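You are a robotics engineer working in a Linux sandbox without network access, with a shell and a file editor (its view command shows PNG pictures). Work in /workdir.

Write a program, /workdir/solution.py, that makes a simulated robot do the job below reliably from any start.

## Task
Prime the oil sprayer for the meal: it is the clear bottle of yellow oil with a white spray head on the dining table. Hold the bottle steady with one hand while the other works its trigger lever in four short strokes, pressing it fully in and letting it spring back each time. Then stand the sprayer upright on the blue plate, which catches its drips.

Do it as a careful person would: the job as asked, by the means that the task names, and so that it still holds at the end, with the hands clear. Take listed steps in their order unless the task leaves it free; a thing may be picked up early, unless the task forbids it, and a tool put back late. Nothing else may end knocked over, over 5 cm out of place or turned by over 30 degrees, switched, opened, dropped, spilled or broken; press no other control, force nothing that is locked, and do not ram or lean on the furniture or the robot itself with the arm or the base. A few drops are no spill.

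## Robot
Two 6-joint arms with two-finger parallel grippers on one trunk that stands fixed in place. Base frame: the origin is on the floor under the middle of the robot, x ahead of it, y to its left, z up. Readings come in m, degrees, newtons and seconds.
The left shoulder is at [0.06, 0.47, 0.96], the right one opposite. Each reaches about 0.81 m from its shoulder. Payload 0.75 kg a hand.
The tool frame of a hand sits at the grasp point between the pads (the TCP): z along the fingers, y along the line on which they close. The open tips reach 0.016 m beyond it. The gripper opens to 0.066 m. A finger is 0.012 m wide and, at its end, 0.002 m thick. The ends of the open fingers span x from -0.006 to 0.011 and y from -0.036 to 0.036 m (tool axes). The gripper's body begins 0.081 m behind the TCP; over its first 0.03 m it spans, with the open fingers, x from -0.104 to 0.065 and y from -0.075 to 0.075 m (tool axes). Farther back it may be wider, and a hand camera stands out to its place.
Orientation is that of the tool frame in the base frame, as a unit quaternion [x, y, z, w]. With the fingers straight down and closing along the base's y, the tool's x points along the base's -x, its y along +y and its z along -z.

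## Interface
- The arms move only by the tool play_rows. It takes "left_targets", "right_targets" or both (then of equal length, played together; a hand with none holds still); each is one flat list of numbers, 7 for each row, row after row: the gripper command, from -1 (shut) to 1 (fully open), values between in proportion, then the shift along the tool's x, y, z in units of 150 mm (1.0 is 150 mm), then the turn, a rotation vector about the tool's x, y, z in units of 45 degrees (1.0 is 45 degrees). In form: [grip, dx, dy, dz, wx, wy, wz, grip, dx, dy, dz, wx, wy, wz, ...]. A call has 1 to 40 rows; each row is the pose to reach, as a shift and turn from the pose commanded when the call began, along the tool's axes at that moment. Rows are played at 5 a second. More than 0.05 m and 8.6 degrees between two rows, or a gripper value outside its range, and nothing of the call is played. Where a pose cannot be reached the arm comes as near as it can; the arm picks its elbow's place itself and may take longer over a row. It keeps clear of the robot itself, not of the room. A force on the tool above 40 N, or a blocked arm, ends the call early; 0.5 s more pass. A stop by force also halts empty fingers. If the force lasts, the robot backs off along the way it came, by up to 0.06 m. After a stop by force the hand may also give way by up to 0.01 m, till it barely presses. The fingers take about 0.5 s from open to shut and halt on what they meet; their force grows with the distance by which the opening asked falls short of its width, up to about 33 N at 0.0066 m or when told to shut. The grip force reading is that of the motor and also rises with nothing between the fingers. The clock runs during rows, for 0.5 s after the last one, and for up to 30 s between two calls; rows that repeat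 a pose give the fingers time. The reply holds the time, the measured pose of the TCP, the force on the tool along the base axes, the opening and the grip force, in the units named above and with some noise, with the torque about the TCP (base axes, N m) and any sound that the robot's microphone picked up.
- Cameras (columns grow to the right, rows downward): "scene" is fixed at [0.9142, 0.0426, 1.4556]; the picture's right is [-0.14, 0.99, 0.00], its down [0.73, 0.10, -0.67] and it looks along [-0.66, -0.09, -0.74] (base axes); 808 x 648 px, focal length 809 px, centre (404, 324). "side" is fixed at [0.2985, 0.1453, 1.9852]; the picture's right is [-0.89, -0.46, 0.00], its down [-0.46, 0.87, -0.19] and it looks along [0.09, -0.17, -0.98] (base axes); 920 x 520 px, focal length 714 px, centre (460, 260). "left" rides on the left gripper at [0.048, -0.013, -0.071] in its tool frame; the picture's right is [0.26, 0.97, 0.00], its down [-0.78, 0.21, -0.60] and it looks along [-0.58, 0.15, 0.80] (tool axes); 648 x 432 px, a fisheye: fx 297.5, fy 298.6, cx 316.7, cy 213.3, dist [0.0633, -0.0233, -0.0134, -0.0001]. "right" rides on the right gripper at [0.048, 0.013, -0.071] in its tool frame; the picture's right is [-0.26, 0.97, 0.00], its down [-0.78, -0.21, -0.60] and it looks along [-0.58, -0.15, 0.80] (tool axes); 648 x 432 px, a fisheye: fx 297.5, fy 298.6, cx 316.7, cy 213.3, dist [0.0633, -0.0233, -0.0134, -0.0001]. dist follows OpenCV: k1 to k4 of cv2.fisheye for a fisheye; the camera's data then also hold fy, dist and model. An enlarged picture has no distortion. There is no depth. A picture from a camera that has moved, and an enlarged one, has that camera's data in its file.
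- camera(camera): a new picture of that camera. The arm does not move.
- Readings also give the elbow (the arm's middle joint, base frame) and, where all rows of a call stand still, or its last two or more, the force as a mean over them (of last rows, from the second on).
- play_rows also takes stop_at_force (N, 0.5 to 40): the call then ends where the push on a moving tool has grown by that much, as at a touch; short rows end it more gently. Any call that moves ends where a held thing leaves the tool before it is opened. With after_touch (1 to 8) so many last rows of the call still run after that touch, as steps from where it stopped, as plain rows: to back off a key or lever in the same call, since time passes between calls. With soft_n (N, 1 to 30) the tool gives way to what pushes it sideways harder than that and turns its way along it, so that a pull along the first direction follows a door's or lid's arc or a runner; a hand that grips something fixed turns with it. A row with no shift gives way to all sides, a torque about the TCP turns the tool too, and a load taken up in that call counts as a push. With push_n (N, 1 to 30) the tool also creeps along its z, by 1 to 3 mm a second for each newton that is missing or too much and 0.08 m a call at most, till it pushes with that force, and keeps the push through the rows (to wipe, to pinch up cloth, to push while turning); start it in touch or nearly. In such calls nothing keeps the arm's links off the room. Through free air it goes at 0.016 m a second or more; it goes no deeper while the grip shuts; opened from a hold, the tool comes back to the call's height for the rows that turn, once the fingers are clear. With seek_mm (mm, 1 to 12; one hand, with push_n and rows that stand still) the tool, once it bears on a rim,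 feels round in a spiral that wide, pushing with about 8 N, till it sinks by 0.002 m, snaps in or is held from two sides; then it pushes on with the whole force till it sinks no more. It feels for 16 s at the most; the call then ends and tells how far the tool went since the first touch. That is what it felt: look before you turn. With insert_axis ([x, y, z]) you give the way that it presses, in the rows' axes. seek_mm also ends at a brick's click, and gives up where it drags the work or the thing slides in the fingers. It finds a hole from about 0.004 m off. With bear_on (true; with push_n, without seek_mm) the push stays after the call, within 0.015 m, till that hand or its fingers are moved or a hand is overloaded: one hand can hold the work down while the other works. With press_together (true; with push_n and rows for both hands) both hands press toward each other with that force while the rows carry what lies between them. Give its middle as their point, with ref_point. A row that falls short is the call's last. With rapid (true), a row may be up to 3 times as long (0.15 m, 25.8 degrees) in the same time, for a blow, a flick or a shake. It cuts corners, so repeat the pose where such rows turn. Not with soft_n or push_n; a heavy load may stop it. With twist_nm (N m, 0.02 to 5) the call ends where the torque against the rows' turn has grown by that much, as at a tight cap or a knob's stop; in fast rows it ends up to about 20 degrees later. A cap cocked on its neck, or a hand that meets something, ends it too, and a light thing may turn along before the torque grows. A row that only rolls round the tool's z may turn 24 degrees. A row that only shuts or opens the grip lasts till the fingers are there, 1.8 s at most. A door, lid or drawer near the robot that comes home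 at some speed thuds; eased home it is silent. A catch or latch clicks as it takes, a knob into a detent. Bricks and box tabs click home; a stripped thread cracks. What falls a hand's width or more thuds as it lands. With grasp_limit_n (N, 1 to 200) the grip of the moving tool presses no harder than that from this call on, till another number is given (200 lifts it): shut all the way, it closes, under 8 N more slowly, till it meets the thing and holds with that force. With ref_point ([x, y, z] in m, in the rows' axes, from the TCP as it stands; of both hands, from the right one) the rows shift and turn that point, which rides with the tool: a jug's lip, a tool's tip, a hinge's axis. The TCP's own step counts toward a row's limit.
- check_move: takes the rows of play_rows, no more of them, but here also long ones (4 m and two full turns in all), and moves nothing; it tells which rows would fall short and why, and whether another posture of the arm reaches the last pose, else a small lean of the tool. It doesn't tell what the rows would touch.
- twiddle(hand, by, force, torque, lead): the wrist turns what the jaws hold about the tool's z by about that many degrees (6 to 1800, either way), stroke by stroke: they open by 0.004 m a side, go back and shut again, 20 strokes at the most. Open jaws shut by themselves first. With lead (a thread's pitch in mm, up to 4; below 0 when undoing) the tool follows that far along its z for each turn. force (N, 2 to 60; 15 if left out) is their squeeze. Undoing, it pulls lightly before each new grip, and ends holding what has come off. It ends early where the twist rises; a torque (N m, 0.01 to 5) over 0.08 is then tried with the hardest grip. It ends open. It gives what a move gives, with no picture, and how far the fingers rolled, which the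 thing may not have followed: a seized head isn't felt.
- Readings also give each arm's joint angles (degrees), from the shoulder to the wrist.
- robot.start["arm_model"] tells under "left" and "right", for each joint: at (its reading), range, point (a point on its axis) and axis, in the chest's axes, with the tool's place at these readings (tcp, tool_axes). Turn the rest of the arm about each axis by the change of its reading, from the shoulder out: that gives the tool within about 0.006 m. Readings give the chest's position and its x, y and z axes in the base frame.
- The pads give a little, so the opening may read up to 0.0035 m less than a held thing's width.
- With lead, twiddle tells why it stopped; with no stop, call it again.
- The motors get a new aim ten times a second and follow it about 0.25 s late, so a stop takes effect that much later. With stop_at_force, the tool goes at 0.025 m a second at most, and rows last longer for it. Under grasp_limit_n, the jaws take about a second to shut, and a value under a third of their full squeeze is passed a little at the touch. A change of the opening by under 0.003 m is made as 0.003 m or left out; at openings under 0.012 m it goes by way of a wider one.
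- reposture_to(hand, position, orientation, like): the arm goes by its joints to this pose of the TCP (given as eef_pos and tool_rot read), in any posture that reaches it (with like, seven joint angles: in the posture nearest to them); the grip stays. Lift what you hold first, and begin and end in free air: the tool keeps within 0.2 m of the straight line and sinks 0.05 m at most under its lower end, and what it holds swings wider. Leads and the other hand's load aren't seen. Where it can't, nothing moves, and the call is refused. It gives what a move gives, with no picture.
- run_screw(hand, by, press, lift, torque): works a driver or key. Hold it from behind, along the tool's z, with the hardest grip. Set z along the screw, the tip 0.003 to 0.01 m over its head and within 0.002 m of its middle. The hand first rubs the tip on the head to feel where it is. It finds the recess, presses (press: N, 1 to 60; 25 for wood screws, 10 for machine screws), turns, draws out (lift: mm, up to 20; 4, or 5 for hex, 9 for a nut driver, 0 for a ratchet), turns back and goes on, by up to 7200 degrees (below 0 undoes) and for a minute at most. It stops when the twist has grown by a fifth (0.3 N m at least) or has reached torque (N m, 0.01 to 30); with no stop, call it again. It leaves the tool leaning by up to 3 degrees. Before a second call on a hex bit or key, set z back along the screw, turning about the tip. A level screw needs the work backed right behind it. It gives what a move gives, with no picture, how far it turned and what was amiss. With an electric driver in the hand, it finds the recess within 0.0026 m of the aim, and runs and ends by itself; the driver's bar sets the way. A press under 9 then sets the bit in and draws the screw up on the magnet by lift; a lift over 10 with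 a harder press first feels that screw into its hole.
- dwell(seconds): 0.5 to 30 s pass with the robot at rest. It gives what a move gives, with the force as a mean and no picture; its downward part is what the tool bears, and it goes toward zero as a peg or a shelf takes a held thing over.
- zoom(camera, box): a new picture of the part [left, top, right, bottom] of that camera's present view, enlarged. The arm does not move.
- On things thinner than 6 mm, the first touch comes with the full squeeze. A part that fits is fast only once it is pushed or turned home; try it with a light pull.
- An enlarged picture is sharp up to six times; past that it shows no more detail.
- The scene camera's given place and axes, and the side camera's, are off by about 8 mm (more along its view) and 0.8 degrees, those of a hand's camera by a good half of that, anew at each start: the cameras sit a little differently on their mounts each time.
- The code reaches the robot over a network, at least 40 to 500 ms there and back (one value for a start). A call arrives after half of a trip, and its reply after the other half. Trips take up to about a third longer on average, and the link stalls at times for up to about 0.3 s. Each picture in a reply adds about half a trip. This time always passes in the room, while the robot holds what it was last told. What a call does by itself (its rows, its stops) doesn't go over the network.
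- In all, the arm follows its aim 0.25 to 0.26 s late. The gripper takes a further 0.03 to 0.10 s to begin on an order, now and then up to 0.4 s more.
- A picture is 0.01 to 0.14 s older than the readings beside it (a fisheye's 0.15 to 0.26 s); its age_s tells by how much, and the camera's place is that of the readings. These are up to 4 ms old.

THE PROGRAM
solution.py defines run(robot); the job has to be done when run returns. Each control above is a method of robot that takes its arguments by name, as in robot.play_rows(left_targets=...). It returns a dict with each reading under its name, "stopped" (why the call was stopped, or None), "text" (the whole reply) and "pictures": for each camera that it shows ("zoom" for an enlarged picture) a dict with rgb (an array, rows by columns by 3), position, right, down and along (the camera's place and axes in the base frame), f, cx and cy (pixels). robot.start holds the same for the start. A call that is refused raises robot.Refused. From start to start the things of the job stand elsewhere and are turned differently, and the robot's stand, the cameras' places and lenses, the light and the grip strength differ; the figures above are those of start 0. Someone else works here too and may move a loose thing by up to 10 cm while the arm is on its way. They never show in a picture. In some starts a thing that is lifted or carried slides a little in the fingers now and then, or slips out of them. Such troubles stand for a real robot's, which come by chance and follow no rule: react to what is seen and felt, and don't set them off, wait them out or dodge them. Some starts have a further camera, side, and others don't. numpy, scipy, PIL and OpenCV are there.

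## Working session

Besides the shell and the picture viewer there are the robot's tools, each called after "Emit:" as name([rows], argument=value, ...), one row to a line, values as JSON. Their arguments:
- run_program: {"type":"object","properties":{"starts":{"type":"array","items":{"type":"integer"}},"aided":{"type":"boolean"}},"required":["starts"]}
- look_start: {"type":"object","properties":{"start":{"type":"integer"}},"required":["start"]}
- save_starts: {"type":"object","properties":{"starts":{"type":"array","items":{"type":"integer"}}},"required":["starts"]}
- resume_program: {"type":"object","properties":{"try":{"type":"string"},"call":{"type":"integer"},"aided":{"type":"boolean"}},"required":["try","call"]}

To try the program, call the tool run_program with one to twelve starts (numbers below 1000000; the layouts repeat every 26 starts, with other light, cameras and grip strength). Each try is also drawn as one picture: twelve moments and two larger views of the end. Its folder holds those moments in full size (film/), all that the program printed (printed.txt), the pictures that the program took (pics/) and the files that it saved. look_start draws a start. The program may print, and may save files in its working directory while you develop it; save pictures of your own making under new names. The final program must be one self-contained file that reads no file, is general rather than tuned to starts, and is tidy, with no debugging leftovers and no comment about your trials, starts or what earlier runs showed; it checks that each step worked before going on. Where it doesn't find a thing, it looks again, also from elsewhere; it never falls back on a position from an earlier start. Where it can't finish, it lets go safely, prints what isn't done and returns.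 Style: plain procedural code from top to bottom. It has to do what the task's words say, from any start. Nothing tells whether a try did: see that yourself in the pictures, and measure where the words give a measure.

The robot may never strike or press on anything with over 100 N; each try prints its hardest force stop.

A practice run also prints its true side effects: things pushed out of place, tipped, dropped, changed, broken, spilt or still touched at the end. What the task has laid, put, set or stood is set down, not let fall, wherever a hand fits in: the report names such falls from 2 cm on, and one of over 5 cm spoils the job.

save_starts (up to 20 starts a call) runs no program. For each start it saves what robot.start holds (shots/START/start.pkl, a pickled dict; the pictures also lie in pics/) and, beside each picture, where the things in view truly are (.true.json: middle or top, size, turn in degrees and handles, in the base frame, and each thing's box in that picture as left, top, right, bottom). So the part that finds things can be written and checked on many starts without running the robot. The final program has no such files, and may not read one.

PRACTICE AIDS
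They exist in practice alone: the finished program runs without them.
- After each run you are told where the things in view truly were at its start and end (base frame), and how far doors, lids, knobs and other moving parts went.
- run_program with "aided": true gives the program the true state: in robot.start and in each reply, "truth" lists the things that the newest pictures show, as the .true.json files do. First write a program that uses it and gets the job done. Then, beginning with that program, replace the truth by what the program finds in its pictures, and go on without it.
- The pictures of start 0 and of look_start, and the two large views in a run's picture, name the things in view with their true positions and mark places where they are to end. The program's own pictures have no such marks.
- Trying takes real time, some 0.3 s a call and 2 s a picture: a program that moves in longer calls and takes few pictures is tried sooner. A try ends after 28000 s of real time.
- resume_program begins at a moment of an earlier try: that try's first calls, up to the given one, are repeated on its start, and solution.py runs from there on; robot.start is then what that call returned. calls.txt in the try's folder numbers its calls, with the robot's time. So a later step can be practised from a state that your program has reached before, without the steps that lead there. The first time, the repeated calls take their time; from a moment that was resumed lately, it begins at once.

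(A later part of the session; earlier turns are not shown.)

```bash
cd /workdir && cat src/00_head.py && cat src/10_vision.py
```

```text
"""Prime the oil sprayer with four strokes of its trigger and stand it on the blue plate.

The cameras find the sprayer, the plate and what stands about. One hand takes the bottle round its glass, standing it
down and taking it anew until the trigger points to the side, and holds it just above the plate or the table.
The other hand presses the trigger while the holding hand's camera measures how far it goes in and comes out.
After any trouble the bottle is stood down, the table is surveyed again and the job goes on from there.

Lengths are in metres, angles in degrees and forces in newtons.
"""
from contextlib import suppress
from types import SimpleNamespace

import cv2
import numpy as np
from scipy.ndimage import gaussian_filter1d, map_coordinates, maximum_filter1d
from scipy.spatial.transform import Rotation

# The table and the plate. A bottle stands level within PLATE_WELL of the plate's middle.
UP = np.array([0.0, 0.0, 1.0])
TABLE = 0.75
PLATE_RADIUS = 0.105
PLATE_RIM = 0.02
PLATE_FLOOR = 0.005
PLATE_WELL = 0.035
OBSTACLE_RADIUS = 0.04

# The sprayer, in its own frame: z up from its foot, x along the nozzle.
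OIL_RADIUS, OIL_HEIGHTS = 0.0277, (0.005, 0.095)
NECK_RADIUS, NECK_HEIGHTS = 0.0224, (0.136, 0.171)
HEAD_RADIUS, HEAD_HEIGHTS = 0.0233, (0.176, 0.24)
MIDDLE = np.array([0.0, 0.0, 0.09])
PIVOT = np.array([0.0311, 0.0, 0.22])
TRIGGER_RADIUS = 0.0046
TRIGGER_LENGTH = 0.055
TRIGGER_SLANT = 19.7
TRIGGER_OUT, TRIGGER_IN, TRIGGER_STOP = 10.0, 18.4, 19.9

# Grades of agreement between the sprayer's shape and a picture.
WEAK_MERIT, FAIR_MERIT, GOOD_MERIT, SURE_MERIT = 1.45, 1.7, 1.9, 2.1
NOZZLE_ANGLES = np.arange(-180, 180, 4)

# The robot. Its joints are soft: SAG and SLACK are the leads that weight and friction call for, GIVE that per N m.
SIDE = {"left": 1, "right": -1}
OTHER = {"left": "right", "right": "left"}
SHOULDER = {hand: np.array([0.06, 0.47 * side, 0.96]) for hand, side in SIDE.items()}
MIRROR = {"left": np.array([-1, 1, 1, -1, 1, -1]), "right": np.ones(6)}
PLATFORM_FRONT = 0.18
UPPER_ARM = np.array([0.06, 0.0, 0.3])
FOREARM = 0.3
HAND = 0.2
FINGER = np.array([[-0.0223, 0.0056, -0.04], [-0.0018, 0.0, 0.0178], [0.0079, 0.0, 0.0178],
                   [0.0079, 0.0027, 0.0178], [0.0162, 0.0191, -0.022]])
FINGER_WEDGE = -7.4
SAG = np.array([0.0, -1.3, -0.55, 0.0, 0.0, 0.0])
SLACK = np.array([0.15, 1.05, 0.5, 0.0, 0.0, 0.0])
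SLACK_GAIN = 10
GIVE = np.array([0.38, 0.32, 0.3, 0.45, 0.45, 3.0])
EASY_STRETCH, LONGEST_STRETCH = 0.55, 0.58
EASY_LIFT, HARDEST_LIFT, EASY_LOWERING = 2.06, 2.13, 2.26
ROW_UNITS = np.repeat([0.15, np.radians(45)], 3)

# Looking: joint angles from which a hand's camera overlooks the table, and its place before a close approach.
NEAR_LOOKOUT = (70, -12, 81, -12, 103, 52)
LOOKOUTS = [(40, -18, 87, -3, 93, 10), (29, -3, 70, 3, 108, -30), (13, 13, 49, 10, 113, -63)]
LOOK_PITCH = 30
LOOK_DISTANCE = 0.14

# Holding and carrying the bottle.
DIRECTIONS = np.arange(-150, 151, 5)
GRASP_HEIGHT = 0.112
GRASP_PITCH = 15
HELD_OPENING = 0.058
GLASS_GRIPS, NECK_GRIPS = (0.08, 0.154), (0.144, 0.185)
WEIGHT = 3.5
HOVER = 0.038
LEG = 0.05
WAY_BACK = 0.09
CLEARANCE = 0.17
GREATEST_SKEW = 16
GREATEST_LEAN = 10
REGRASP_COST = 2.5
SNAG_COST = 1.5

# Pressing the trigger.
STROKES = 4
PRESS_POINT = np.array([0.05, 0.0, 0.176])
PRESS_OVERLAP = 0.009
PRESS_ROLL = 6
PRESS_PITCH = 8
READY_GAP = 0.036
LIGHTEST_PUSH, HARDEST_PUSH = 8, 30
UNBRACED = np.array([0.0, 1.3, 0.63, 0.0, 0.0, 0.0])

# When to give up.
ATTEMPTS = 30
FRUITLESS_GRASPS = 8


class Trouble(Exception):
    """A step did not go as planned."""


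# ---------------------------------------------------------------- geometry

def unit(v):
    return v / (np.linalg.norm(v, axis=-1, keepdims=True) + 1e-15)


def turn(axis, degrees):
    return Rotation.from_euler(axis, degrees, degrees=True).as_matrix()


def spin(vector):
    return Rotation.from_rotvec(vector).as_matrix()


def wrap(degrees):
    return (degrees + 180) % 360 - 180


def heading(degrees):
    return np.array([np.cos(np.radians(degrees)), np.sin(np.radians(degrees)), 0.0])


def azimuth(v):
    return np.degrees(np.arctan2(v[1], v[0]))


def on_table(point):
    return np.append(point[:2], TABLE)


def grid(*axes):
    return np.stack(np.meshgrid(*axes, indexing="ij"), -1).reshape(-1, len(axes))


def span(half, step):
    count = round(half / step)
    return np.arange(-count, count + 1) * step


def cylinder(radius, low, high, rounding):
    """Points on an upright cylinder with rounded rims."""
    rings = []
    for a in np.radians([0, 22, 45, 68, 90]):
        r, inset = radius - rounding * (1 - np.cos(a)), rounding * (1 - np.sin(a))
        rings += [(r, low + inset), (r, high - inset)]
    return np.array([r * heading(a) + z * UP for r, z in rings for a in range(0, 360, 10)])


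def sprayer_part(name, pressed=0.0):
    """Points on a convex part, in the sprayer's frame: z up from its foot, x along the nozzle."""
    if name == "trigger":
        return PIVOT + ROD @ turn("y", pressed - TRIGGER_SLANT).T
    return PARTS[name]


PARTS = {"oil": cylinder(OIL_RADIUS, *OIL_HEIGHTS, 0.002),
         "neck": cylinder(NECK_RADIUS, *NECK_HEIGHTS, 0.0),
         "head": cylinder(HEAD_RADIUS, *HEAD_HEIGHTS, 0.005),
         "nozzle": grid([0.020, 0.0366], [-0.0105, 0.0105], [0.225, 0.239])}
CUES = {"oil": "yellow", "neck": "lab", "head": "lab", "nozzle": "lab", "trigger": "lab"}
TABLE_SPOTS = grid(np.arange(0.2, 0.9, 0.006), np.arange(-0.6, 0.55, 0.006), [TABLE])
ROD = cylinder(TRIGGER_RADIUS, -TRIGGER_LENGTH, 0.0, 0.0)[:72]


# ---------------------------------------------------------------- pictures

def colour_gains(rgb):
    """Gains that take out a camera's colour cast, judged by the greys among wood and floor."""
    pixels = rgb[::4, ::4].reshape(-1, 3).astype(float)
    pixels = pixels[(pixels.min(1) > 20) & (pixels.max(1) < 245)]
    warmth = pixels[:, 0] / pixels[:, 2]
    low, high = np.percentile(warmth, [12, 24])
    greys = pixels[(warmth >= low) & (warmth <= high)]
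    return np.clip(np.median(greys[:, 1:2] / greys, axis=0) * [0.97, 1, 1.05], 0.7, 1.4)


def make_view(picture, gains):
    """A picture's camera model together with the colour maps that the fits work on."""
    rgb = cv2.GaussianBlur((picture["rgb"] * gains / 255).astype(np.float32), (0, 0), 0.9)
    red, green, blue = cv2.split(rgb)
    yellow = (np.minimum(red, green) - blue - 0.7 * np.abs(0.9 * red - green)) / (red + 0.04)
    rgb = np.minimum(rgb, 1)
    lab = cv2.cvtColor(rgb, cv2.COLOR_RGB2Lab)
    lightness, redness, warmth = cv2.split(lab)
    chroma, hue = cv2.cartToPolar(redness, warmth, angleInDegrees=True)
    return {"eye": np.array(picture["position"], float),
            "axes": np.array([picture["right"], picture["down"], picture["along"]], float),
            "focal": np.array([picture["f"], picture.get("fy", picture["f"])]),
            "centre": np.array([picture["cx"], picture["cy"]]),
            "dist": picture["dist"] if picture.get("model") == "fisheye" else None,
            "size": np.array(rgb.shape[1::-1]),
            "rgb": rgb,
            "lab": lab,
            "wood": 1.0 * (chroma > 10) * (hue > 40) * (hue < 74),
            "yellow": np.clip((yellow - 0.03) / 0.35, 0, 1),
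            "deep yellow": np.clip((yellow - 0.28) / 0.15, 0, 1),
            "blue": np.clip(((blue - green) / (blue + 0.04) - 0.14) / 0.1, 0, 1),
            "teal": np.clip(-redness - 1.9, 0, 1) * (warmth < -3) * (warmth > -22) * (lightness < 72),
            "screens": []}


def project(view, points):
    local = (points - view["eye"]) @ view["axes"].T
    if view["dist"] is None:
        flat = local[..., :2] / np.maximum(local[..., 2:], 1e-3)
    else:
        radius = np.linalg.norm(local[..., :2], axis=-1, keepdims=True) + 1e-12
        angle = np.minimum(np.arctan2(radius, local[..., 2:]), 1.3)
        bent = angle * np.polyval([*view["dist"][::-1], 1], angle ** 2)
        flat = local[..., :2] / radius * bent
    return view["centre"] + view["focal"] * flat


def read(image, pixels):
    """Bilinear samples of an image at an array of pixels."""
    at = [pixels[..., 1], pixels[..., 0]]
    if image.ndim == 2:
        return map_coordinates(image, at, order=1, mode="nearest")
    return np.stack([read(image[..., c], pixels) for c in range(3)], -1)


def in_sight(view, points, border=3):
    """Which points lie inside the picture and not behind the hand's own fingers."""
    pixels = project(view, points)
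    seen = ((pixels > border) & (pixels < view["size"] - 1 - border)).all(-1)
    if view["dist"] is not None:
        seen &= np.linalg.norm(pixels - view["centre"], axis=-1) < 305
    rays = unit(points - view["eye"])
    for normals in view["screens"]:
        seen &= (rays @ normals.T > 0.012).any(-1)
    return seen


def edge_profiles(view, points, outward, reach, cue):
    """Edge strength (0 to 1) at each whole pixel along the outward normals of outline points."""
    pixels = project(view, points)
    normals = unit(project(view, points + 1e-4 * outward) - pixels)
    line = pixels[:, None] + np.arange(-reach - 1, reach + 2)[:, None] * normals[:, None]
    sideways = normals[:, None, ::-1] * [1.5, -1.5]
    values = sum(read(view[cue], line + k * sideways) for k in (-1, 0, 1)) / 3
    drop = values[:, :-2] - values[:, 2:]
    if cue == "yellow":
        strength = np.maximum(drop, 0) / 0.15 * np.clip(2 - 2 * values[:, 2:], 0, 1)
    else:
        strength = np.linalg.norm(drop, axis=-1) / 4.0
    return pixels, normals, strength ** 2 / (1 + strength ** 2), strength


def match_scores(view, points, outward, cue, moved, blur):
    """Summed edge strength for several displaced copies (first axis of moved) of an outline."""
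    pixels = project(view, points)
    normals = unit(project(view, points + 1e-4 * outward) - pixels)
    offsets = np.round(((project(view, moved) - pixels) * normals).sum(-1)).astype(int)
    reach = min(np.abs(offsets).max(), 200) + 3
    edges = gaussian_filter1d(edge_profiles(view, points, outward, reach, cue)[2], blur, axis=1)
    found = edges[np.arange(len(points)), np.clip(offsets + reach, 0, 2 * reach)]
    return (found * in_sight(view, moved)).sum(-1)


def snap(view, outlines, place, values, spread, widths):
    """Adjust values so that the placed outlines lie on the picture's edges.

    outlines(values) lists (name, cue, points, outward) and place(name, points, values) carries
    them into the view's frame; where the picture says little, the values stay within spread of zero.
    """
    values, spread = np.array(values, float), np.array(spread, float)
    for width in widths:
        targets = []
        for name, cue, points, outward in outlines(values):
            here = place(name, points, values)
            reach = int(2 * width) + 2
            pixels, normals, edges, raw = edge_profiles(
                view, here, place(name, points + outward, values) - here, reach, cue)
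            near = np.exp(-0.5 * (np.arange(-reach, reach + 1) / width) ** 2)
            peaks = np.zeros_like(edges)
            peaks[:, 1:-1] = (raw[:, 1:-1] >= raw[:, 2:]) & (raw[:, 1:-1] > raw[:, :-2])
            best = np.clip((peaks * edges * near).argmax(1), 1, 2 * reach - 1)
            rows = np.arange(len(best))
            before, top, after = raw[rows, best - 1], raw[rows, best], raw[rows, best + 1]
            fine = np.clip((after - before) / np.maximum(2 * (2 * top - before - after), 1e-6), -.5, .5)
            targets.append((name, points, pixels + (best - reach + fine)[:, None] * normals, normals,
                            (peaks * edges)[rows, best] * in_sight(view, here)))
        if not targets:
            return values, {}

        def misses(v):
            return [((project(view, place(name, points, v)) - goal) * normals).sum(-1)
                    for name, points, goal, normals, _ in targets]

        strength = np.concatenate([target[4] for target in targets])
        miss = np.concatenate(misses(values))
        slope = np.stack([(np.concatenate(misses(values + 1e-3 * step)) - miss) * 1e3
                          for step in np.diag(spread)], 1)
        change = np.zeros(len(values))
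        for softness in (width, width / 2, width / 3):
            weight = strength / (1 + ((miss + slope @ change) / softness) ** 2) / 4
            change = np.linalg.solve(slope.T @ (slope * weight[:, None]) + np.eye(len(values)),
                                     -values / spread - slope.T @ (weight * miss))
        values = values + change * spread
    return values, {target[0]: float(np.mean(target[4] * (np.abs(miss) < 1.5)))
                    for target, miss in zip(targets, misses(values))}


# ---------------------------------------------------------------- the hand cameras

def finger_edges(opening, eye):
    """For each finger, the three edges that outline it to the hand camera, with outward normals."""
    fingers = []
    for side in (-1, 1):
        corners = (FINGER + [0, opening / 2, 0]) * [1, side, 1]
        edges = []
        for a, b in ((corners[0], corners[1]), (corners[1], corners[2]), (corners[3], corners[4])):
            normal = unit(np.cross(a - eye, b - eye))
            edges.append((a, b, normal * np.sign(normal @ (eye - corners.mean(0)))))
        fingers.append(edges)
    return fingers


def calibrate_mount(view, tcp, tool, opening):
    """Where a hand camera truly sits in its tool frame, from the outline of the open fingers."""
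    eye, axes = (view["eye"] - tcp) @ tool, view["axes"] @ tool
    view = dict(view, eye=eye, axes=axes)
    edges = sum(finger_edges(opening, eye), [])
    along = [np.linspace(0.1, 0.9, 4 + int(300 * np.linalg.norm(b - a))) for a, b, _ in edges]
    points = np.array([a + t * (b - a) for (a, b, _), ts in zip(edges, along) for t in ts])
    outward = np.array([normal for (_, _, normal), ts in zip(edges, along) for _ in ts])
    shifts = grid(*[span(0.012, 0.0012)] * 3)
    scores = match_scores(view, points, outward, "lab", points + shifts[:, None], 1.5)
    values, _ = snap(view, lambda v: [("fingers", "lab", points, outward)],
                     lambda _, p, v: eye + (p - eye) @ spin(v[3:]).T + v[:3],
                     [*shifts[scores.argmax()], 0, 0, 0], [0.004] * 3 + [0.006] * 3, [4, 3, 2, 2])
    twist = spin(values[3:])
    return {"eye": eye - values[:3] @ twist, "axes": axes @ twist}


def mounted(view, mount, tcp, tool, opening):
    """A hand camera's view, placed by its calibrated mount in the frame of that arm's readings."""
    screens = [np.array([tool @ normal for _, _, normal in edges])
               for edges in finger_edges(opening, mount["eye"])]
    return dict(view, eye=tcp + tool @ mount["eye"], axes=mount["axes"] @ tool.T, screens=screens)


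# ---------------------------------------------------------------- finding the sprayer

def outline(cloud, eye, count):
    """Evenly spaced points on the outline of a convex cloud seen from eye, with outward normals."""
    rays = cloud - eye
< truncated lines 350-351 >
... = np.linalg.svd(ahead[None])[2][1:]
    flat = rays @ across.T / (rays @ ahead)[:, None]
    hull = cv2.convexHull(flat.astype(np.float32) * 1000, returnPoints=False).ravel()
    hull = np.append(hull, hull[0])
    arc = np.append(0, np.cumsum(np.linalg.norm(np.diff(flat[hull], axis=0), axis=1)))
    at = (np.arange(count) + 0.5) / count * arc[-1]
    points = np.stack([np.interp(at, arc, cloud[hull, k]) for k in range(3)], 1)
    normals = unit(np.cross(np.diff(cloud[hull], axis=0)[np.searchsorted(arc, at) - 1], points - eye))
    return points, normals * np.sign(normals @ -ahead)[:, None]


def part_outline(name, eye, pressed=0.0):
    """The outline of a part that the head leaves visible, all in the sprayer's frame."""
    count = {"oil": 90, "neck": 70, "head": 70, "nozzle": 20, "trigger": 44}[name]
    points, outward = outline(sprayer_part(name, pressed), eye, count)
    if name in ("neck", "head"):
        return points, outward
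    path = points[:, None] + unit(eye - points)[:, None] * np.arange(0, 0.2, 0.004)[:, None]
    covered = (np.hypot(path[..., 0], path[..., 1]) < HEAD_RADIUS + 0.001) \
        & (path[..., 2] > 0.135) & (path[..., 2] < 0.239)
    free = ~covered.any(1)
    return points[free], outward[free]


def placed_outline(view, pose, name):
    points, outward = part_outline(name, (view["eye"] - pose["foot"]) @ pose["axes"], pose["pressed"])
    return pose["foot"] + points @ pose["axes"].T, outward @ pose["axes"].T


def upright(foot, nozzle=0.0):
    return {"foot": np.array(foot, float), "axes": turn("z", nozzle), "pressed": 0.0}


def refine_sprayer(view, pose, names, spread, widths):
    """Snap the named parts to the picture. spread: position (m), lean, nozzle, trigger (degrees)."""
    def posed(v):
        axes = pose["axes"] @ spin([v[3], v[4], 0]) @ turn("z", v[5])
        return dict(pose, foot=pose["foot"] + (pose["axes"] - axes) @ MIDDLE + v[:3], axes=axes,
                    pressed=pose["pressed"] + v[6])

    def outlines(v):
        now = posed(v)
        found = []
        for name in names:
            points, outward = part_outline(name, (view["eye"] - now["foot"]) @ now["axes"], now["pressed"])
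            seen = in_sight(view, now["foot"] + points @ now["axes"].T)
            points, outward = points[seen], outward[seen]
            if name == "trigger":
                back = turn("y", now["pressed"])
                points, outward = PIVOT + (points - PIVOT) @ back, outward @ back
            if len(points) > 3:
                found.append((name, CUES[name], points, outward))
        return found

    def place(name, points, v):
        now = posed(v)
        if name == "trigger":
            points = PIVOT + (points - PIVOT) @ turn("y", now["pressed"]).T
        return now["foot"] + points @ now["axes"].T

    position, lean, nozzle, trigger = spread
    values, quality = snap(view, outlines, place, np.zeros(7),
                           [position] * 3 + [np.radians(lean)] * 2 + [nozzle, trigger], widths)
    return dict(posed(values), quality=quality)


def silhouettes(view, feet, axes, radius, low, high):
    """For many poses of a cylinder at once: pixels on its outline, their outward normals and which are in sight."""
    height = ((view["eye"] - feet) * axes).sum(1, keepdims=True)
    radial = view["eye"] - feet - height * axes
    graze = np.arccos(np.minimum(radius / np.linalg.norm(radial, axis=1, keepdims=True), 1))
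    part, level = np.linspace(0, 1, 7)[:-1], np.zeros(6)
    angles = np.hstack([graze + level, graze + part * (2 * np.pi * (height > high) - 2 * graze),
                        level - graze, part * (2 * graze - 2 * np.pi * (height < low)) - graze])[..., None]
    heights = low + (high - low) * np.hstack([part, level + 1, 1 - part, level])[:, None]
    toward = unit(radial)[:, None]
    corners = feet[:, None] + heights * axes[:, None] \
        + radius * (np.cos(angles) * toward + np.sin(angles) * np.cross(axes[:, None], toward))
    pixels = project(view, corners)
    sides = np.roll(pixels, -1, 1) - pixels
    seen = in_sight(view, (corners + np.roll(corners, -1, 1)) / 2)
    return pixels + sides / 2, unit(sides[..., ::-1] * [-1, 1]), seen


def oriented_edges(view):
    """Maps of edge strength, one for each of eight directions across the edge. Clutter scores near zero."""
    if "edges" not in view:
        dx, dy = (cv2.Sobel(view["lab"], cv2.CV_32F, *order) / 16 for order in ((1, 0), (0, 1)))
        angles = np.arange(8) * np.pi / 8
        power = np.array([((dx * np.cos(a) + dy * np.sin(a)) ** 2).sum(-1) for a in angles], np.float32)
        power = power / (1 + power) * (power / (power.max(0) + 1e-6)) ** 4
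        view["edges"] = power - 0.7 * power.mean(0)
    return view["edges"]


def pose_scores(view, feet, axes, blur, lower):
    """How well many poses of the head and a lower part, the oil or the neck, agree with a blurred picture.

    Outlines should lie along edges. The oil's has yellow inside it only, and the glass below the neck has none.
    """
    def at(pixels):
        return tuple(np.clip(np.round(pixels).astype(int), 0, view["size"] - 1).T[::-1].swapaxes(1, 2))

    def mean(values, seen):
        return (values * seen).sum(1) / (seen.sum(1) + 4)

    def edge_score(pixels, normals, seen):
        direction = np.round(np.arctan2(normals[..., 1], normals[..., 0]) * 8 / np.pi).astype(int) % 8
        return mean(edges[(direction, *at(pixels))], seen)

    edges = np.tanh(np.array([cv2.GaussianBlur(edge, (0, 0), blur) for edge in oriented_edges(view)]) * blur)
    head = edge_score(*silhouettes(view, feet, axes, HEAD_RADIUS, *HEAD_HEIGHTS))
    yellow = cv2.GaussianBlur(view["yellow"], (0, 0), blur / 2)
    if lower == "neck":
        clear = feet[:, None] + np.array([[0.12], [0.128]]) * axes[:, None]
        stain = (yellow[at(project(view, clear))] * in_sight(view, clear)).mean(1)
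        return head + edge_score(*silhouettes(view, feet, axes, NECK_RADIUS, *NECK_HEIGHTS)) - 0.6 * stain
    pixels, normals, seen = silhouettes(view, feet, axes, OIL_RADIUS, *OIL_HEIGHTS)
    inside, outside = (yellow[at(pixels + side * (1 + blur) * normals)] for side in (-1, 1))
    return head + mean(1.3 * inside - outside, seen) + 0.6 * edge_score(pixels, normals, seen)


def merit(pose):
    return sum(pose["quality"].values())


def fit_sprayer(view, pose, reach, lean, lower="oil"):
    """The bottle's axis in one picture, from a pose that may be off by reach (one value, or one per axis) and lean.

    A swarm of poses is thinned out and resampled ever more finely; its best members are snapped to the edges.
    """
    random = np.random.default_rng(0)
    middle = pose["foot"] + GRASP_HEIGHT * pose["axes"][:, 2]
    ranges = np.append(np.broadcast_to(reach, 3), np.radians([lean, lean]))
    pixel = np.linalg.norm(middle - view["eye"]) / view["focal"][0]
    swarm = random.uniform(-1, 1, (5000, 5))
    for spread in (0.16, 0.11, 0.07, 0.045, 0.03, 0.02):
        leans = spin((swarm * ranges)[:, 3:] @ pose["axes"].T[:2])
        axes = leans @ pose["axes"][:, 2]
        feet = middle + (swarm * ranges)[:, :3] @ pose["axes"].T - GRASP_HEIGHT * axes
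        blur = np.clip(0.8 * spread * np.max(reach) / pixel, 1.5, 12)
        order = np.argsort(0.02 * (swarm ** 2).sum(1) - pose_scores(view, feet, axes, blur, lower))
        swarm = np.repeat(swarm[order[:120]], 12, 0) + random.normal(0, spread, (1440, 5)) * [1, 1, 1, 1.5, 1.5]
    starts = [pose] + [dict(pose, foot=feet[k], axes=leans[k] @ pose["axes"]) for k in order[[0, 15]]]
    fits = [refine_sprayer(view, start, [lower, "head"], (0.01, min(lean / 2, 4), 1, 1), [4, 3, 2, 2])
            for start in starts]
    for fit in fits:
        fit["quality"]["match"] = pose_scores(view, fit["foot"][None], fit["axes"].T[2:], 2.0, lower)[0]
    return max(fits, key=lambda fit: merit(fit) + 0.1 * (fit is fits[0]))


def nozzle_scores(view, pose):
    """How well the picture supports each of NOZZLE_ANGLES as the nozzle's azimuth."""
    face = pose["foot"] + np.linspace(0.18, 0.23, 8)[:, None] * pose["axes"][:, 2]
    white = np.median(read(view["lab"], project(view, face)), axis=0)
    blur = max(1.0, 0.001 * view["focal"][0] / np.linalg.norm(face[0] - view["eye"]))
    reach = int(3 * blur)
    near = np.exp(-0.5 * (np.arange(-reach, reach + 1) / (1.5 * blur)) ** 2)
    scores = np.zeros(len(NOZZLE_ANGLES))
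    for k, angle in enumerate(NOZZLE_ANGLES):
        for name in ("nozzle", "trigger"):
            points, outward = placed_outline(view, pointed(pose, angle), name)
            seen = in_sight(view, points)
            points, outward = points[seen], outward[seen]
            if len(points):
                edges = (edge_profiles(view, points, outward, reach, "lab")[2] * near).max(1)
                colour = read(view["lab"], project(view, points - 0.003 * outward)) - white
                alike = np.exp(-0.5 * ((colour / [25, 8, 10]) ** 2).sum(1))
                scores[k] += (edges * alike - 0.3).sum()
    return scores


def nozzle_guess(angle, weight):
    """Scores for NOZZLE_ANGLES that stand for what is known of the nozzle's azimuth beforehand."""
    return weight * np.exp(-0.5 * (wrap(NOZZLE_ANGLES - angle) / 12) ** 2)


def pointed(pose, angle):
    """The pose, turned about the bottle's axis to have its nozzle at an azimuth."""
    return dict(pose, axes=pose["axes"] @ turn("z", angle - azimuth(pose["axes"][:, 0])))


def support(view, pose, name):
    """How closely the picture's edges follow the outline of a part."""
    points, outward = placed_outline(view, pose, name)
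    edges = edge_profiles(view, points, outward, 2, "lab")[2]
    return (edges @ [0.1, 0.25, 0.3, 0.25, 0.1] - 0.3) @ in_sight(view, points)


def fit_trigger(view, pose):
    """A closely seen sprayer's pose, now also with how far its trigger is pressed."""
    pose = refine_sprayer(view, pose, ["oil", "neck"], (0.003, 2, 1, 0.01), [6, 4, 3, 2])
    trials = []
    for lean, twist in grid(span(3, 1.5), span(6, 2)):
        axes = pose["axes"] @ turn("YZ", [lean, twist])
        turned = dict(pose, axes=axes, foot=pose["foot"] + (pose["axes"] - axes) @ MIDDLE)
        body = (support(view, turned, "neck") + support(view, turned, "head")) / 4
        trials.append((body + support(view, turned, "nozzle") - 0.02 * twist ** 2, turned))
    trials = [(score, dict(turned, pressed=angle)) for score, turned in trials for angle in range(-3, 24)]
    pose = max(trials, key=lambda trial: trial[0] + support(view, trial[1], "trigger"))[1]
    return refine_sprayer(view, pose, list(CUES), (0.001, 0.5, 2, 2), [2, 2, 2])


def convincing(pose):
    """Whether a fit is good enough to stand for the sprayer without any earlier sighting."""
    return merit(pose) > SURE_MERIT and pose["quality"].get("oil", 0) > 0.35


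def credit(pose):
    """How much a fit found by a search counts. One that leans far may be of a yellow mug before something white."""
    return max(merit(pose) - 3 * np.linalg.norm(pose["axes"][:2, 2]) - 1.2, 0.1)


def share(view, image, spots, sideways, heights, nearer=0.0):
    """For each spot on the table, the mean of an image over a panel that stands there facing the camera."""
    across = unit(np.cross(UP, spots - view["eye"]))
    panel = grid(sideways, heights)
    points = (spots + nearer * np.cross(UP, across))[:, None] + panel[:, :1] * across[:, None] + panel[:, 1:] * UP
    seen = in_sight(view, points)
    return (read(image, project(view, points)) * seen).sum(1) / np.maximum(seen.sum(1), len(panel) / 2)


def search_sprayer(view, level, lean):
    """The best fit among the spots on a level that look like yellow oil under a white head, or None."""
    oil, lab = view["deep yellow"], view["lab"]
    tint = np.hypot(lab[..., 1], lab[..., 2]) / (lab[..., 0] + 1)
    white = np.clip((lab[..., 0] - 35) / 25, 0, 1) * np.clip((0.42 - tint) / 0.15, 0, 1)
    spots = TABLE_SPOTS + (level - TABLE) * UP
    spots = spots[share(view, oil, spots, [0], [0.02, 0.07]) > 0.3]
    body = share(view, oil, spots, [-0.02, 0, 0.02], [0.01, 0.04, 0.07, 0.09])
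    beside = share(view, oil, spots, [-0.035, 0.035], [0.02, 0.05, 0.08]) \
        + 0.5 * share(view, oil, spots, [-0.015, 0.015], [0.135, 0.15])
    head = share(view, white, spots, [-0.015, 0, 0.015], [0.18, 0.205, 0.23])
    scores = (body - 0.8 * beside) * (0.3 + 0.7 * head)
    fits = []
    while len(fits) < 4 and scores.max(initial=0) > 0.3:
        spot = spots[scores.argmax()]
        fits.append(fit_sprayer(view, upright(spot), 0.025, lean))
        scores[np.linalg.norm(spots - spot, axis=1) < 0.05] = 0
    fits = [fit for fit in fits if convincing(fit) and abs(fit["foot"][2] - level) < 0.06]
    return max(fits, key=credit, default=None)


# ---------------------------------------------------------------- finding the plate, the obstacles and bare table

def search_plate(view):
    """The middle of the blue plate, at the table's height, or None if too little of it shows to tell.

    It is the disc that covers most blue and least wood; what hides it or shines on it counts for nothing.
    """
    step = 0.003
    ahead, across = np.arange(0.15, 0.95, step), span(PLATE_RADIUS, step)
    spots = grid(ahead, span(0.6, step), [TABLE + PLATE_RIM])
    evidence = read(view["blue"] - view["wood"], project(view, spots)) * in_sight(view, spots)
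    disc = np.hypot(across, across[:, None]) < PLATE_RADIUS
    scores = cv2.filter2D(evidence.reshape(len(ahead), -1), -1, disc / disc.sum(), borderType=cv2.BORDER_CONSTANT)
    best = spots[scores.ravel() > scores.max() - 0.012]
    return on_table(best.mean(0)) if scores.max() > 0.25 and np.ptp(best, axis=0).max() < 0.03 else None


def search_obstacles(view, foot, plate):
    """Spots where a mug, a jug or the like, as wide as OBSTACLE_RADIUS, seems to stand."""
    spots = TABLE_SPOTS[(np.linalg.norm(TABLE_SPOTS - foot, axis=1) > 0.095)
                        & (np.linalg.norm(TABLE_SPOTS - plate, axis=1) > PLATE_RADIUS + 0.015)][::2]
    glaze = np.maximum(view["deep yellow"], view["teal"])
    return spots[share(view, glaze, spots, [-0.022, 0, 0.022], [0.02, 0.045, 0.07], 0.033) > 0.8]


def search_room(views, foot, plate):
    """Spots near the plate that have nothing but it, the sprayer and the table's reddish wood all round them.

    The table's legs are of that wood too, so no spot lies much nearer to the robot than those two things.
    """
    spots = plate + grid(span(0.25, 0.025), span(0.25, 0.025), [0])
    spots = spots[(np.linalg.norm(spots - plate, axis=1) < 0.26) & (spots[:, 0] > min(foot[0], plate[0]) - 0.03)]
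    points = spots[:, None] + [r * heading(a) for r in (0.04, 0.08) for a in range(0, 360, 15)]
    bare = np.linalg.norm(points - foot, axis=2) < 0.05
    bare |= np.linalg.norm(points - plate, axis=2) < PLATE_RADIUS + 0.02
    for view in views:
        bare |= (read(view["wood"], project(view, points)) > 0.5) & in_sight(view, points)
    return spots[bare.mean(1) > 0.96]
```

```bash
cd /workdir && cat src/20_motion.py src/30_plan.py
```

```text
# ---------------------------------------------------------------- the arms

def aim(direction, pitch):
    """Tool axes for fingers that point along an azimuth, pitch degrees below level, camera underneath."""
    return turn("z", direction) @ turn("y", 90 + pitch)


def forward(hand, joints):
    """Tool pose for the angles of base, shoulder, elbow and the three wrist joints."""
    base, shoulder, elbow, twist, bend, roll = joints
    upper = turn("z", base) @ turn("y", shoulder)
    fore = upper @ turn("y", elbow)
    tool = fore @ turn("ZYZ", [twist, bend, roll])
    return SHOULDER[hand] + upper @ UPPER_ARM + FOREARM * fore[:, 2] + HAND * tool[:, 2], tool


def inverse(hand, tcp, tool):
    """Joint angles for a tool pose, with the elbow up and the wrist bent upward, as work at the table needs."""
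    wrist = tcp - HAND * tool[:, 2] - SHOULDER[hand]
    stretch, upper = np.linalg.norm(wrist), np.linalg.norm(UPPER_ARM)
    slope = np.degrees(np.arccos(wrist[2] / stretch))

    def corner(near, far):
        return np.degrees(np.arccos(np.clip((near ** 2 + stretch ** 2 - far ** 2) / (2 * near * stretch), -1, 1)))

    shoulder = slope - corner(upper, FOREARM) - np.degrees(np.arcsin(UPPER_ARM[0] / upper))
    fore = slope + corner(FOREARM, upper)
    rest = (turn("z", azimuth(wrist)) @ turn("y", fore)).T @ tool
    return np.array([azimuth(wrist), shoulder, fore - shoulder, azimuth(-rest[:, 2]),
                     -np.degrees(np.arccos(np.clip(rest[2, 2], -1, 1))), azimuth(rest[2] * [1, -1, 0])])


def stretch_of(hand, pose):
    return np.linalg.norm(pose[0] - HAND * pose[1][:, 2] - SHOULDER[hand])


def raised(hand, pose):
    """Joint angles that have the wrist as at a pose, but high above everything on the table, with the elbow bent."""
    joints, place = inverse(hand, *pose), pose[0] + CLEARANCE * UP
    place -= max(stretch_of(hand, (place, pose[1])) - EASY_STRETCH, 0) * heading(joints[0])
    return np.append(inverse(hand, place, pose[1])[:3], joints[3:])


def burden(hand, pose):
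    """A measure of the weight on the shoulder. Not far above HARDEST_LIFT, it can hold the bottle but not raise it."""
    tcp, wrist = (np.linalg.norm((pose[0] - back * pose[1][:, 2] - SHOULDER[hand])[:2]) for back in (0, HAND))
    return (turn("y", inverse(hand, *pose)[1]) @ UPPER_ARM)[0] + wrist + 2 * tcp


def call(job, name, **arguments):
    reply = getattr(job.robot, name)(**arguments)
    if "left_eef_pos" in reply:
        job.readings = reply
    return reply


def pose_of(job, hand):
    return (np.array(job.readings[hand + "_eef_pos"]),
            Rotation.from_quat(job.readings[hand + "_tool_rot"]).as_matrix())


def joints_of(job, hand):
    return inverse(hand, *pose_of(job, hand))


def rotation_vector(matrix):
    return Rotation.from_matrix(matrix).as_rotvec()


def pose_error(job, hand, goal):
    """The shift and the turn (rotation vector) that would take a hand to a goal pose."""
    tcp, tool = pose_of(job, hand)
    return np.array([goal[0] - tcp, rotation_vector(goal[1] @ tool.T)])


def push_lead(hand, joints, force, offset=(0, 0, 0)):
    """How far each joint must be led, in degrees, for the tool to exert a force at an offset along its axes."""
    places = [tcp + tool @ offset for tcp, tool in
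              (forward(hand, joints + np.degrees(step)) for step in 1e-4 * np.eye(7, 6))]
    return GIVE * ((places[:6] - places[6]) @ force) / 1e-4


def sag(job, hand, joints):
    """The lead with which an arm stays at these joint angles under its own weight and its load."""
    return SAG + job.trim[hand] + push_lead(hand, joints, WEIGHT * UP * (hand == job.holder))


def travel(job, hand, joints, halvings=2):
    """Swing an arm through free air to the given joint angles, in shorter legs if one is refused."""
    lead = SAG + np.clip(SLACK_GAIN * (joints - joints_of(job, hand)), -SLACK, SLACK)
    tcp, tool = forward(hand, joints + lead)
    try:
        reply = call(job, "reposture_to", hand=hand, position=tcp.tolist(),
                     orientation=Rotation.from_matrix(tool).as_quat().tolist(),
                     like=np.insert(joints * MIRROR[hand], 2, 0).tolist())
    except job.robot.Refused as refusal:
        if not halvings:
            raise Trouble(f"the {hand} arm finds no way: {refusal}") from refusal
        halfway = (np.delete(job.readings[hand + "_joint angles"], 2) * MIRROR[hand] + joints) / 2
        for leg in (halfway, joints):
            travel(job, hand, leg, halvings - 1)
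        return
    job.lead[hand], job.trim[hand] = lead, np.zeros(6)
    if reply["stopped"]:
        raise Trouble(f"the {hand} arm was stopped on its way: {reply['stopped']}")


def descend(job, hand, pose):
    """Take a hand from up high to a pose near the table, coming down from straight above."""
    travel(job, hand, raised(hand, pose))
    job.low[hand] = True
    travel(job, hand, inverse(hand, *pose))


def play(job, aims):
    """Take arms through lists of joint aims, the first of which is the one that they have now."""
    targets = {}
    for hand, (start, *rest) in aims.items():
        origin, axes = forward(hand, start)
        poses = (forward(hand, joints) for joints in rest)
        steps = [np.append((tcp - origin) @ axes, rotation_vector(axes.T @ tool)) for tcp, tool in poses]
        targets[hand + "_targets"] = np.insert(steps / ROW_UNITS, 0, job.grip[hand], 1).ravel().tolist()
    stopped = call(job, "play_rows", **targets)["stopped"]
    for hand in aims:
        joints = joints_of(job, hand)
        balance = sag(job, hand, joints)
        job.lead[hand] = balance + np.clip(aims[hand][-1] - joints - balance, -SLACK, SLACK) * (not stopped)
    return stopped


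def drive(job, hand, goal, speed):
    """Play one straight move and return why it was stopped, if it was.

    Friction leaves every joint some slack: each is led by that much the way it has to go, and let go at the end.
    """
    (tcp, tool), (shift, twist) = pose_of(job, hand), pose_error(job, hand, goal)
    rows = int(np.clip(np.ceil(5 * (np.linalg.norm(shift) + 0.3 * np.linalg.norm(twist)) / speed), 2, 36))
    joints = joints_of(job, hand)
    aims = [joints + job.lead[hand]]
    slack = job.lead[hand] - sag(job, hand, joints)
    for phase in np.linspace(0, 1, rows + 1)[1:]:
        part = phase - 0.1 * np.sin(2 * np.pi * phase)
        before, joints = joints, inverse(hand, tcp + part * shift, spin(part * twist) @ tool)
        slack = np.clip(slack + SLACK_GAIN * (joints - before), -SLACK, SLACK)
        aims.append(joints + sag(job, hand, joints) + slack)
    return play(job, {hand: aims + [aims[-1]] * 3 + [aims[-1] - slack]})


def settle(job, hand):
    """Aim an arm at where it is, so that it presses on nothing and its joints have no slack taken up."""
    try:
        travel(job, hand, joints_of(job, hand), 0)
    except Trouble:
        drive(job, hand, pose_of(job, hand), 0.02)


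def overburdened(job, hand):
    return hand == job.holder and burden(hand, pose_of(job, hand)) > HARDEST_LIFT


def spare_shoulder(job, hand, goal):
    """The goal, turned about the upright if that saves an overburdened shoulder from having to rise."""
    base, shoulder = joints_of(job, hand)[:2]
    outward = np.sign(wrap(azimuth(goal[1][:, 2]) - base))
    for angle in np.arange(0, 45, 0.5) * overburdened(job, hand):
        eased = goal[0], turn("z", outward * angle) @ goal[1]
        if inverse(hand, *eased)[1] > shoulder:
            return eased
    return goal


def move(job, hand, goal, speed, tolerance):
    """Move in a straight line and correct until the readings show the hand at its goal, or its load slipping.

    What shoulder and elbow fall short by is put down to gravity and kept as a trim for the moves that follow.
    """
    opening = job.readings[hand + "_opening"]
    for _ in range(5):
        goal = spare_shoulder(job, hand, goal)
        if np.linalg.norm(pose_error(job, hand, goal) * [[1], [0.1]], axis=1).max() < tolerance:
            return
        stopped = drive(job, hand, goal, speed)
        if stopped:
            raise Trouble(f"a move of the {hand} hand was stopped: {stopped}")
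        if hand == job.holder and abs(job.readings[hand + "_opening"] - opening) > 0.004:
            return
        shortfall = (inverse(hand, *goal) - joints_of(job, hand)) * (SAG != 0)
        job.trim[hand] = np.clip(job.trim[hand] + 0.6 * shortfall, -1.5, 1.5)
    if np.linalg.norm(pose_error(job, hand, goal)[0]) > tolerance + 0.006:
        raise Trouble(f"the {hand} hand does not get to its goal")


def set_grip(job, hand, grip):
    job.grip[hand] = grip
    call(job, "play_rows", **{hand + "_targets": [grip, 0, 0, 0, 0, 0, 0] * 4})


# ---------------------------------------------------------------- planning

def hold_pose(foot, direction, standoff=0.0):
    """The tool pose for a grasp round the glass from the side, or for a place short of it."""
    return foot + GRASP_HEIGHT * UP - standoff * heading(direction), aim(direction, GRASP_PITCH)


def backed_off(pose, height):
    """The pose from which a hand takes its first look, before it goes in to a working pose."""
    direction = azimuth(pose[1][:, 2])
    return pose[0] + height * UP - LOOK_DISTANCE * heading(direction), aim(direction, LOOK_PITCH)


def trigger_tip(sprayer):
    return sprayer["foot"] + sprayer["axes"] @ PRESS_POINT


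def press_pose(sprayer, skew, standoff=0.0):
    """The tool pose that has the side of the fingers ready before the trigger, or a place short of it.

    skew is the angle from the holding hand's direction to the nozzle. Whatever it is, the two hands face
    each other, so that the push goes straight onto a holding finger and does not tip the bottle between the pads.
    """
    side = np.sign(skew)
    axes = sprayer["axes"] @ turn("z", 90 * side - skew)
    return (trigger_tip(sprayer) + axes @ [READY_GAP, side * (PRESS_OVERLAP - standoff), 0],
            axes @ turn("y", PRESS_ROLL) @ aim(side * (90 + FINGER_WEDGE), PRESS_PITCH))


def viewing_pose(hand, sprayer, skew, standoff=0.115):
    """The press pose, moved back and aside so that the hand's camera has the sprayer between the open fingers."""
    place, attitude = press_pose(sprayer, skew, standoff)
    aside = 0.08 * np.sign(skew) - 0.016 * SIDE[hand]
    return place + aside * attitude[:, 1] - 0.02 * UP, attitude


def strain(hand, pose):
    """A cost that grows as an arm nears its limits or a straight wrist, and is infinite beyond them."""
    stretch = stretch_of(hand, pose)
    _, shoulder, _, twist, bend, _ = inverse(hand, *pose)
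    excess = np.array([1 - (LONGEST_STRETCH - stretch) / 0.07, (0.3 - stretch) / 0.1, (shoulder - 50) / 13,
                       (abs(twist) - 115) / 35, (-bend - 70) / 30, (bend + 24) / 8])
    return np.inf if excess.max() > 1 else (np.maximum(excess, 0) ** 2).sum()


def hold_cost(scene, hand, foot, direction, standoff=0.0, easy=EASY_LIFT):
    """The cost of holding the bottle at a spot, with room for the hand to come and go by standoff."""
    trail = foot - np.arange(0.04, 0.13 + standoff, 0.02)[:, None] * heading(direction)
    room = np.linalg.norm((scene.obstacles[:, None] - trail)[..., :2], axis=2).min(initial=1) - OBSTACLE_RADIUS
    if room < 0.03 or trail[-1, 0] < PLATFORM_FRONT + 0.02:
        return np.inf
    pose = hold_pose(foot, direction)
    return max(strain(hand, pose), strain(hand, backed_off(pose, 0.02)) if standoff else 0) \
        + 2 * (max(0.08 - room, 0) / 0.04) ** 2 + (max(burden(hand, pose) - easy, 0) / 0.05) ** 2


def grasp_costs(scene, hand, foot, easy=EASY_LIFT):
    return np.array([hold_cost(scene, hand, foot, direction, 0.1, easy) for direction in DIRECTIONS])


def way_clear(scene, hand, start, end):
    """Whether the held bottle can go straight from one (foot, direction) to another."""
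    return all(np.isfinite(hold_cost(scene, hand, start[0] + part * (end[0] - start[0]),
                                     start[1] + part * (end[1] - start[1])))
               for part in np.linspace(0.15, 0.85, 6))


def leverage(foot, direction):
    """The longer of the lever arms that a push in a direction has about the arms' base joints."""
    return max(abs(np.cross(foot - shoulder, heading(direction))[2]) for shoulder in SHOULDER.values())


def spare_spots(scene):
    """Where the bottle can stand beside the plate: on bare table, or on the way to where it was found."""
    way = (scene.home - scene.plate) * [1, 1, 0]
    steps = np.arange(0.015, np.linalg.norm(way) + 0.02, 0.03)
    spots = [*scene.room, *(scene.plate + step * unit(way) for step in steps)]
    return [spot for spot in spots if np.linalg.norm(spot - scene.plate) > PLATE_RADIUS + 0.055]


def choose_station(scene, hand, skew):
    """The cheapest (cost, foot, direction) at which one hand holds the bottle for the other to press.

    skew is the angle from the holding hand's direction to the nozzle.
    """
    stations = []
    for foot in (scene.plate, scene.plate + 0.02 * heading(azimuth(SHOULDER[hand] - scene.plate)), *spare_spots(scene)):
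        for direction in -SIDE[hand] * np.arange(50, 131, 2.5):
            sprayer = upright(foot + HOVER * UP, direction + skew)
            poses = press_pose(sprayer, skew), backed_off(viewing_pose(OTHER[hand], sprayer, skew, 0), -0.01)
            cost = hold_cost(scene, hand, foot, direction, easy=HARDEST_LIFT) + 5 * np.linalg.norm(foot - scene.plate) \
                + (max(leverage(foot, direction + 90) - 0.44, 0) / 0.04) ** 2 \
                + max(strain(OTHER[hand], pose) for pose in poses)
            stations.append((cost, foot, direction))
    return min(stations, key=lambda station: station[0])


def choose_placing(scene, hand, direction):
    """The cheapest (cost, foot, direction) for a hand that points in a direction to stand the bottle on the plate."""
    costs = grasp_costs(scene, hand, scene.plate, EASY_LOWERING) + np.abs(DIRECTIONS - direction) / 100
    return costs.min(), scene.plate, DIRECTIONS[costs.argmin()]


def plan_grasp(scene, primed, tried):
    """The next grasp: the one that finishes the job or, failing that, one that stands the bottle handier.

    To be primed, the bottle has to be held with its trigger to one side of the hand.
    What remains to be done is costed for each spot (first axis) and each way the nozzle may point (second axis).
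    A grasp costs more if it has the trigger over a finger, and more each time that it has been tried at this spot.
    """
    nozzles, nozzle = np.arange(0, 360, 5), round(scene.nozzle / 5) % 72
    skews = (nozzles[:, None] - DIRECTIONS) // 5 % 72
    snags = SNAG_COST * (np.abs(np.abs(wrap(nozzles[skews])) - 130) < 23)
    spots = [scene.foot, *spare_spots(scene)]
    costs = {hand: np.array([grasp_costs(scene, hand, spot) for spot in spots]) for hand in SIDE}
    for hand, direction, foot in tried:
        costs[hand][0] += 0.7 * (np.abs(DIRECTIONS - direction) < 12) * (np.linalg.norm(foot - scene.foot) < 0.04)
    remaining = np.full((len(spots), len(nozzles)), np.inf)
    options = []
    for hand in SIDE:
        placing = choose_placing(scene, hand, -90 * SIDE[hand])
        for skew in (90, -90):
            cost, foot, direction = (0, *placing[1:]) if primed else choose_station(scene, hand, skew)
            askew = wrap(nozzles[skews] - skew) * (not primed)
            total = cost + placing[0] + costs[hand][:, None] + snags \
                + np.where(np.abs(askew) > 7, np.inf, (askew / 8) ** 2)
            remaining = np.minimum(remaining, total.min(2))
            options += [(value, hand, approach, foot, direction, True)
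                        for approach, value in zip(DIRECTIONS, total[0, nozzle])]
    for _ in range(3):
        onward = REGRASP_COST + maximum_filter1d(remaining, 3, mode="wrap")
        leaving = {hand: costs[hand][:, None] + onward[:, (nozzles[:, None] + DIRECTIONS) // 5 % 72] for hand in SIDE}
        for hand in SIDE:
            remaining = np.minimum(remaining, (costs[hand][:, None] + snags + leaving[hand].min((0, 2))[skews]).min(2))
    for hand in SIDE:
        for spot, ending in zip(spots, leaving[hand]):
            total = (costs[hand][0] + snags[nozzle])[:, None] + ending[skews[nozzle]] \
                + np.abs(DIRECTIONS - DIRECTIONS[:, None]) / 200 + np.linalg.norm(spot - scene.foot)
            options += [(total[i, k], hand, DIRECTIONS[i], spot, DIRECTIONS[k], False)
                        for i, k in np.argwhere(total < np.inf)]
    for cost, hand, approach, foot, direction, final in sorted(options, key=lambda option: option[0]):
        if cost < np.inf and way_clear(scene, hand, (scene.foot, approach), (foot, direction)):
            return SimpleNamespace(hand=hand, approach=approach, foot=foot, direction=direction, final=final)
    raise Trouble("no hand can take the sprayer where it stands")
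```

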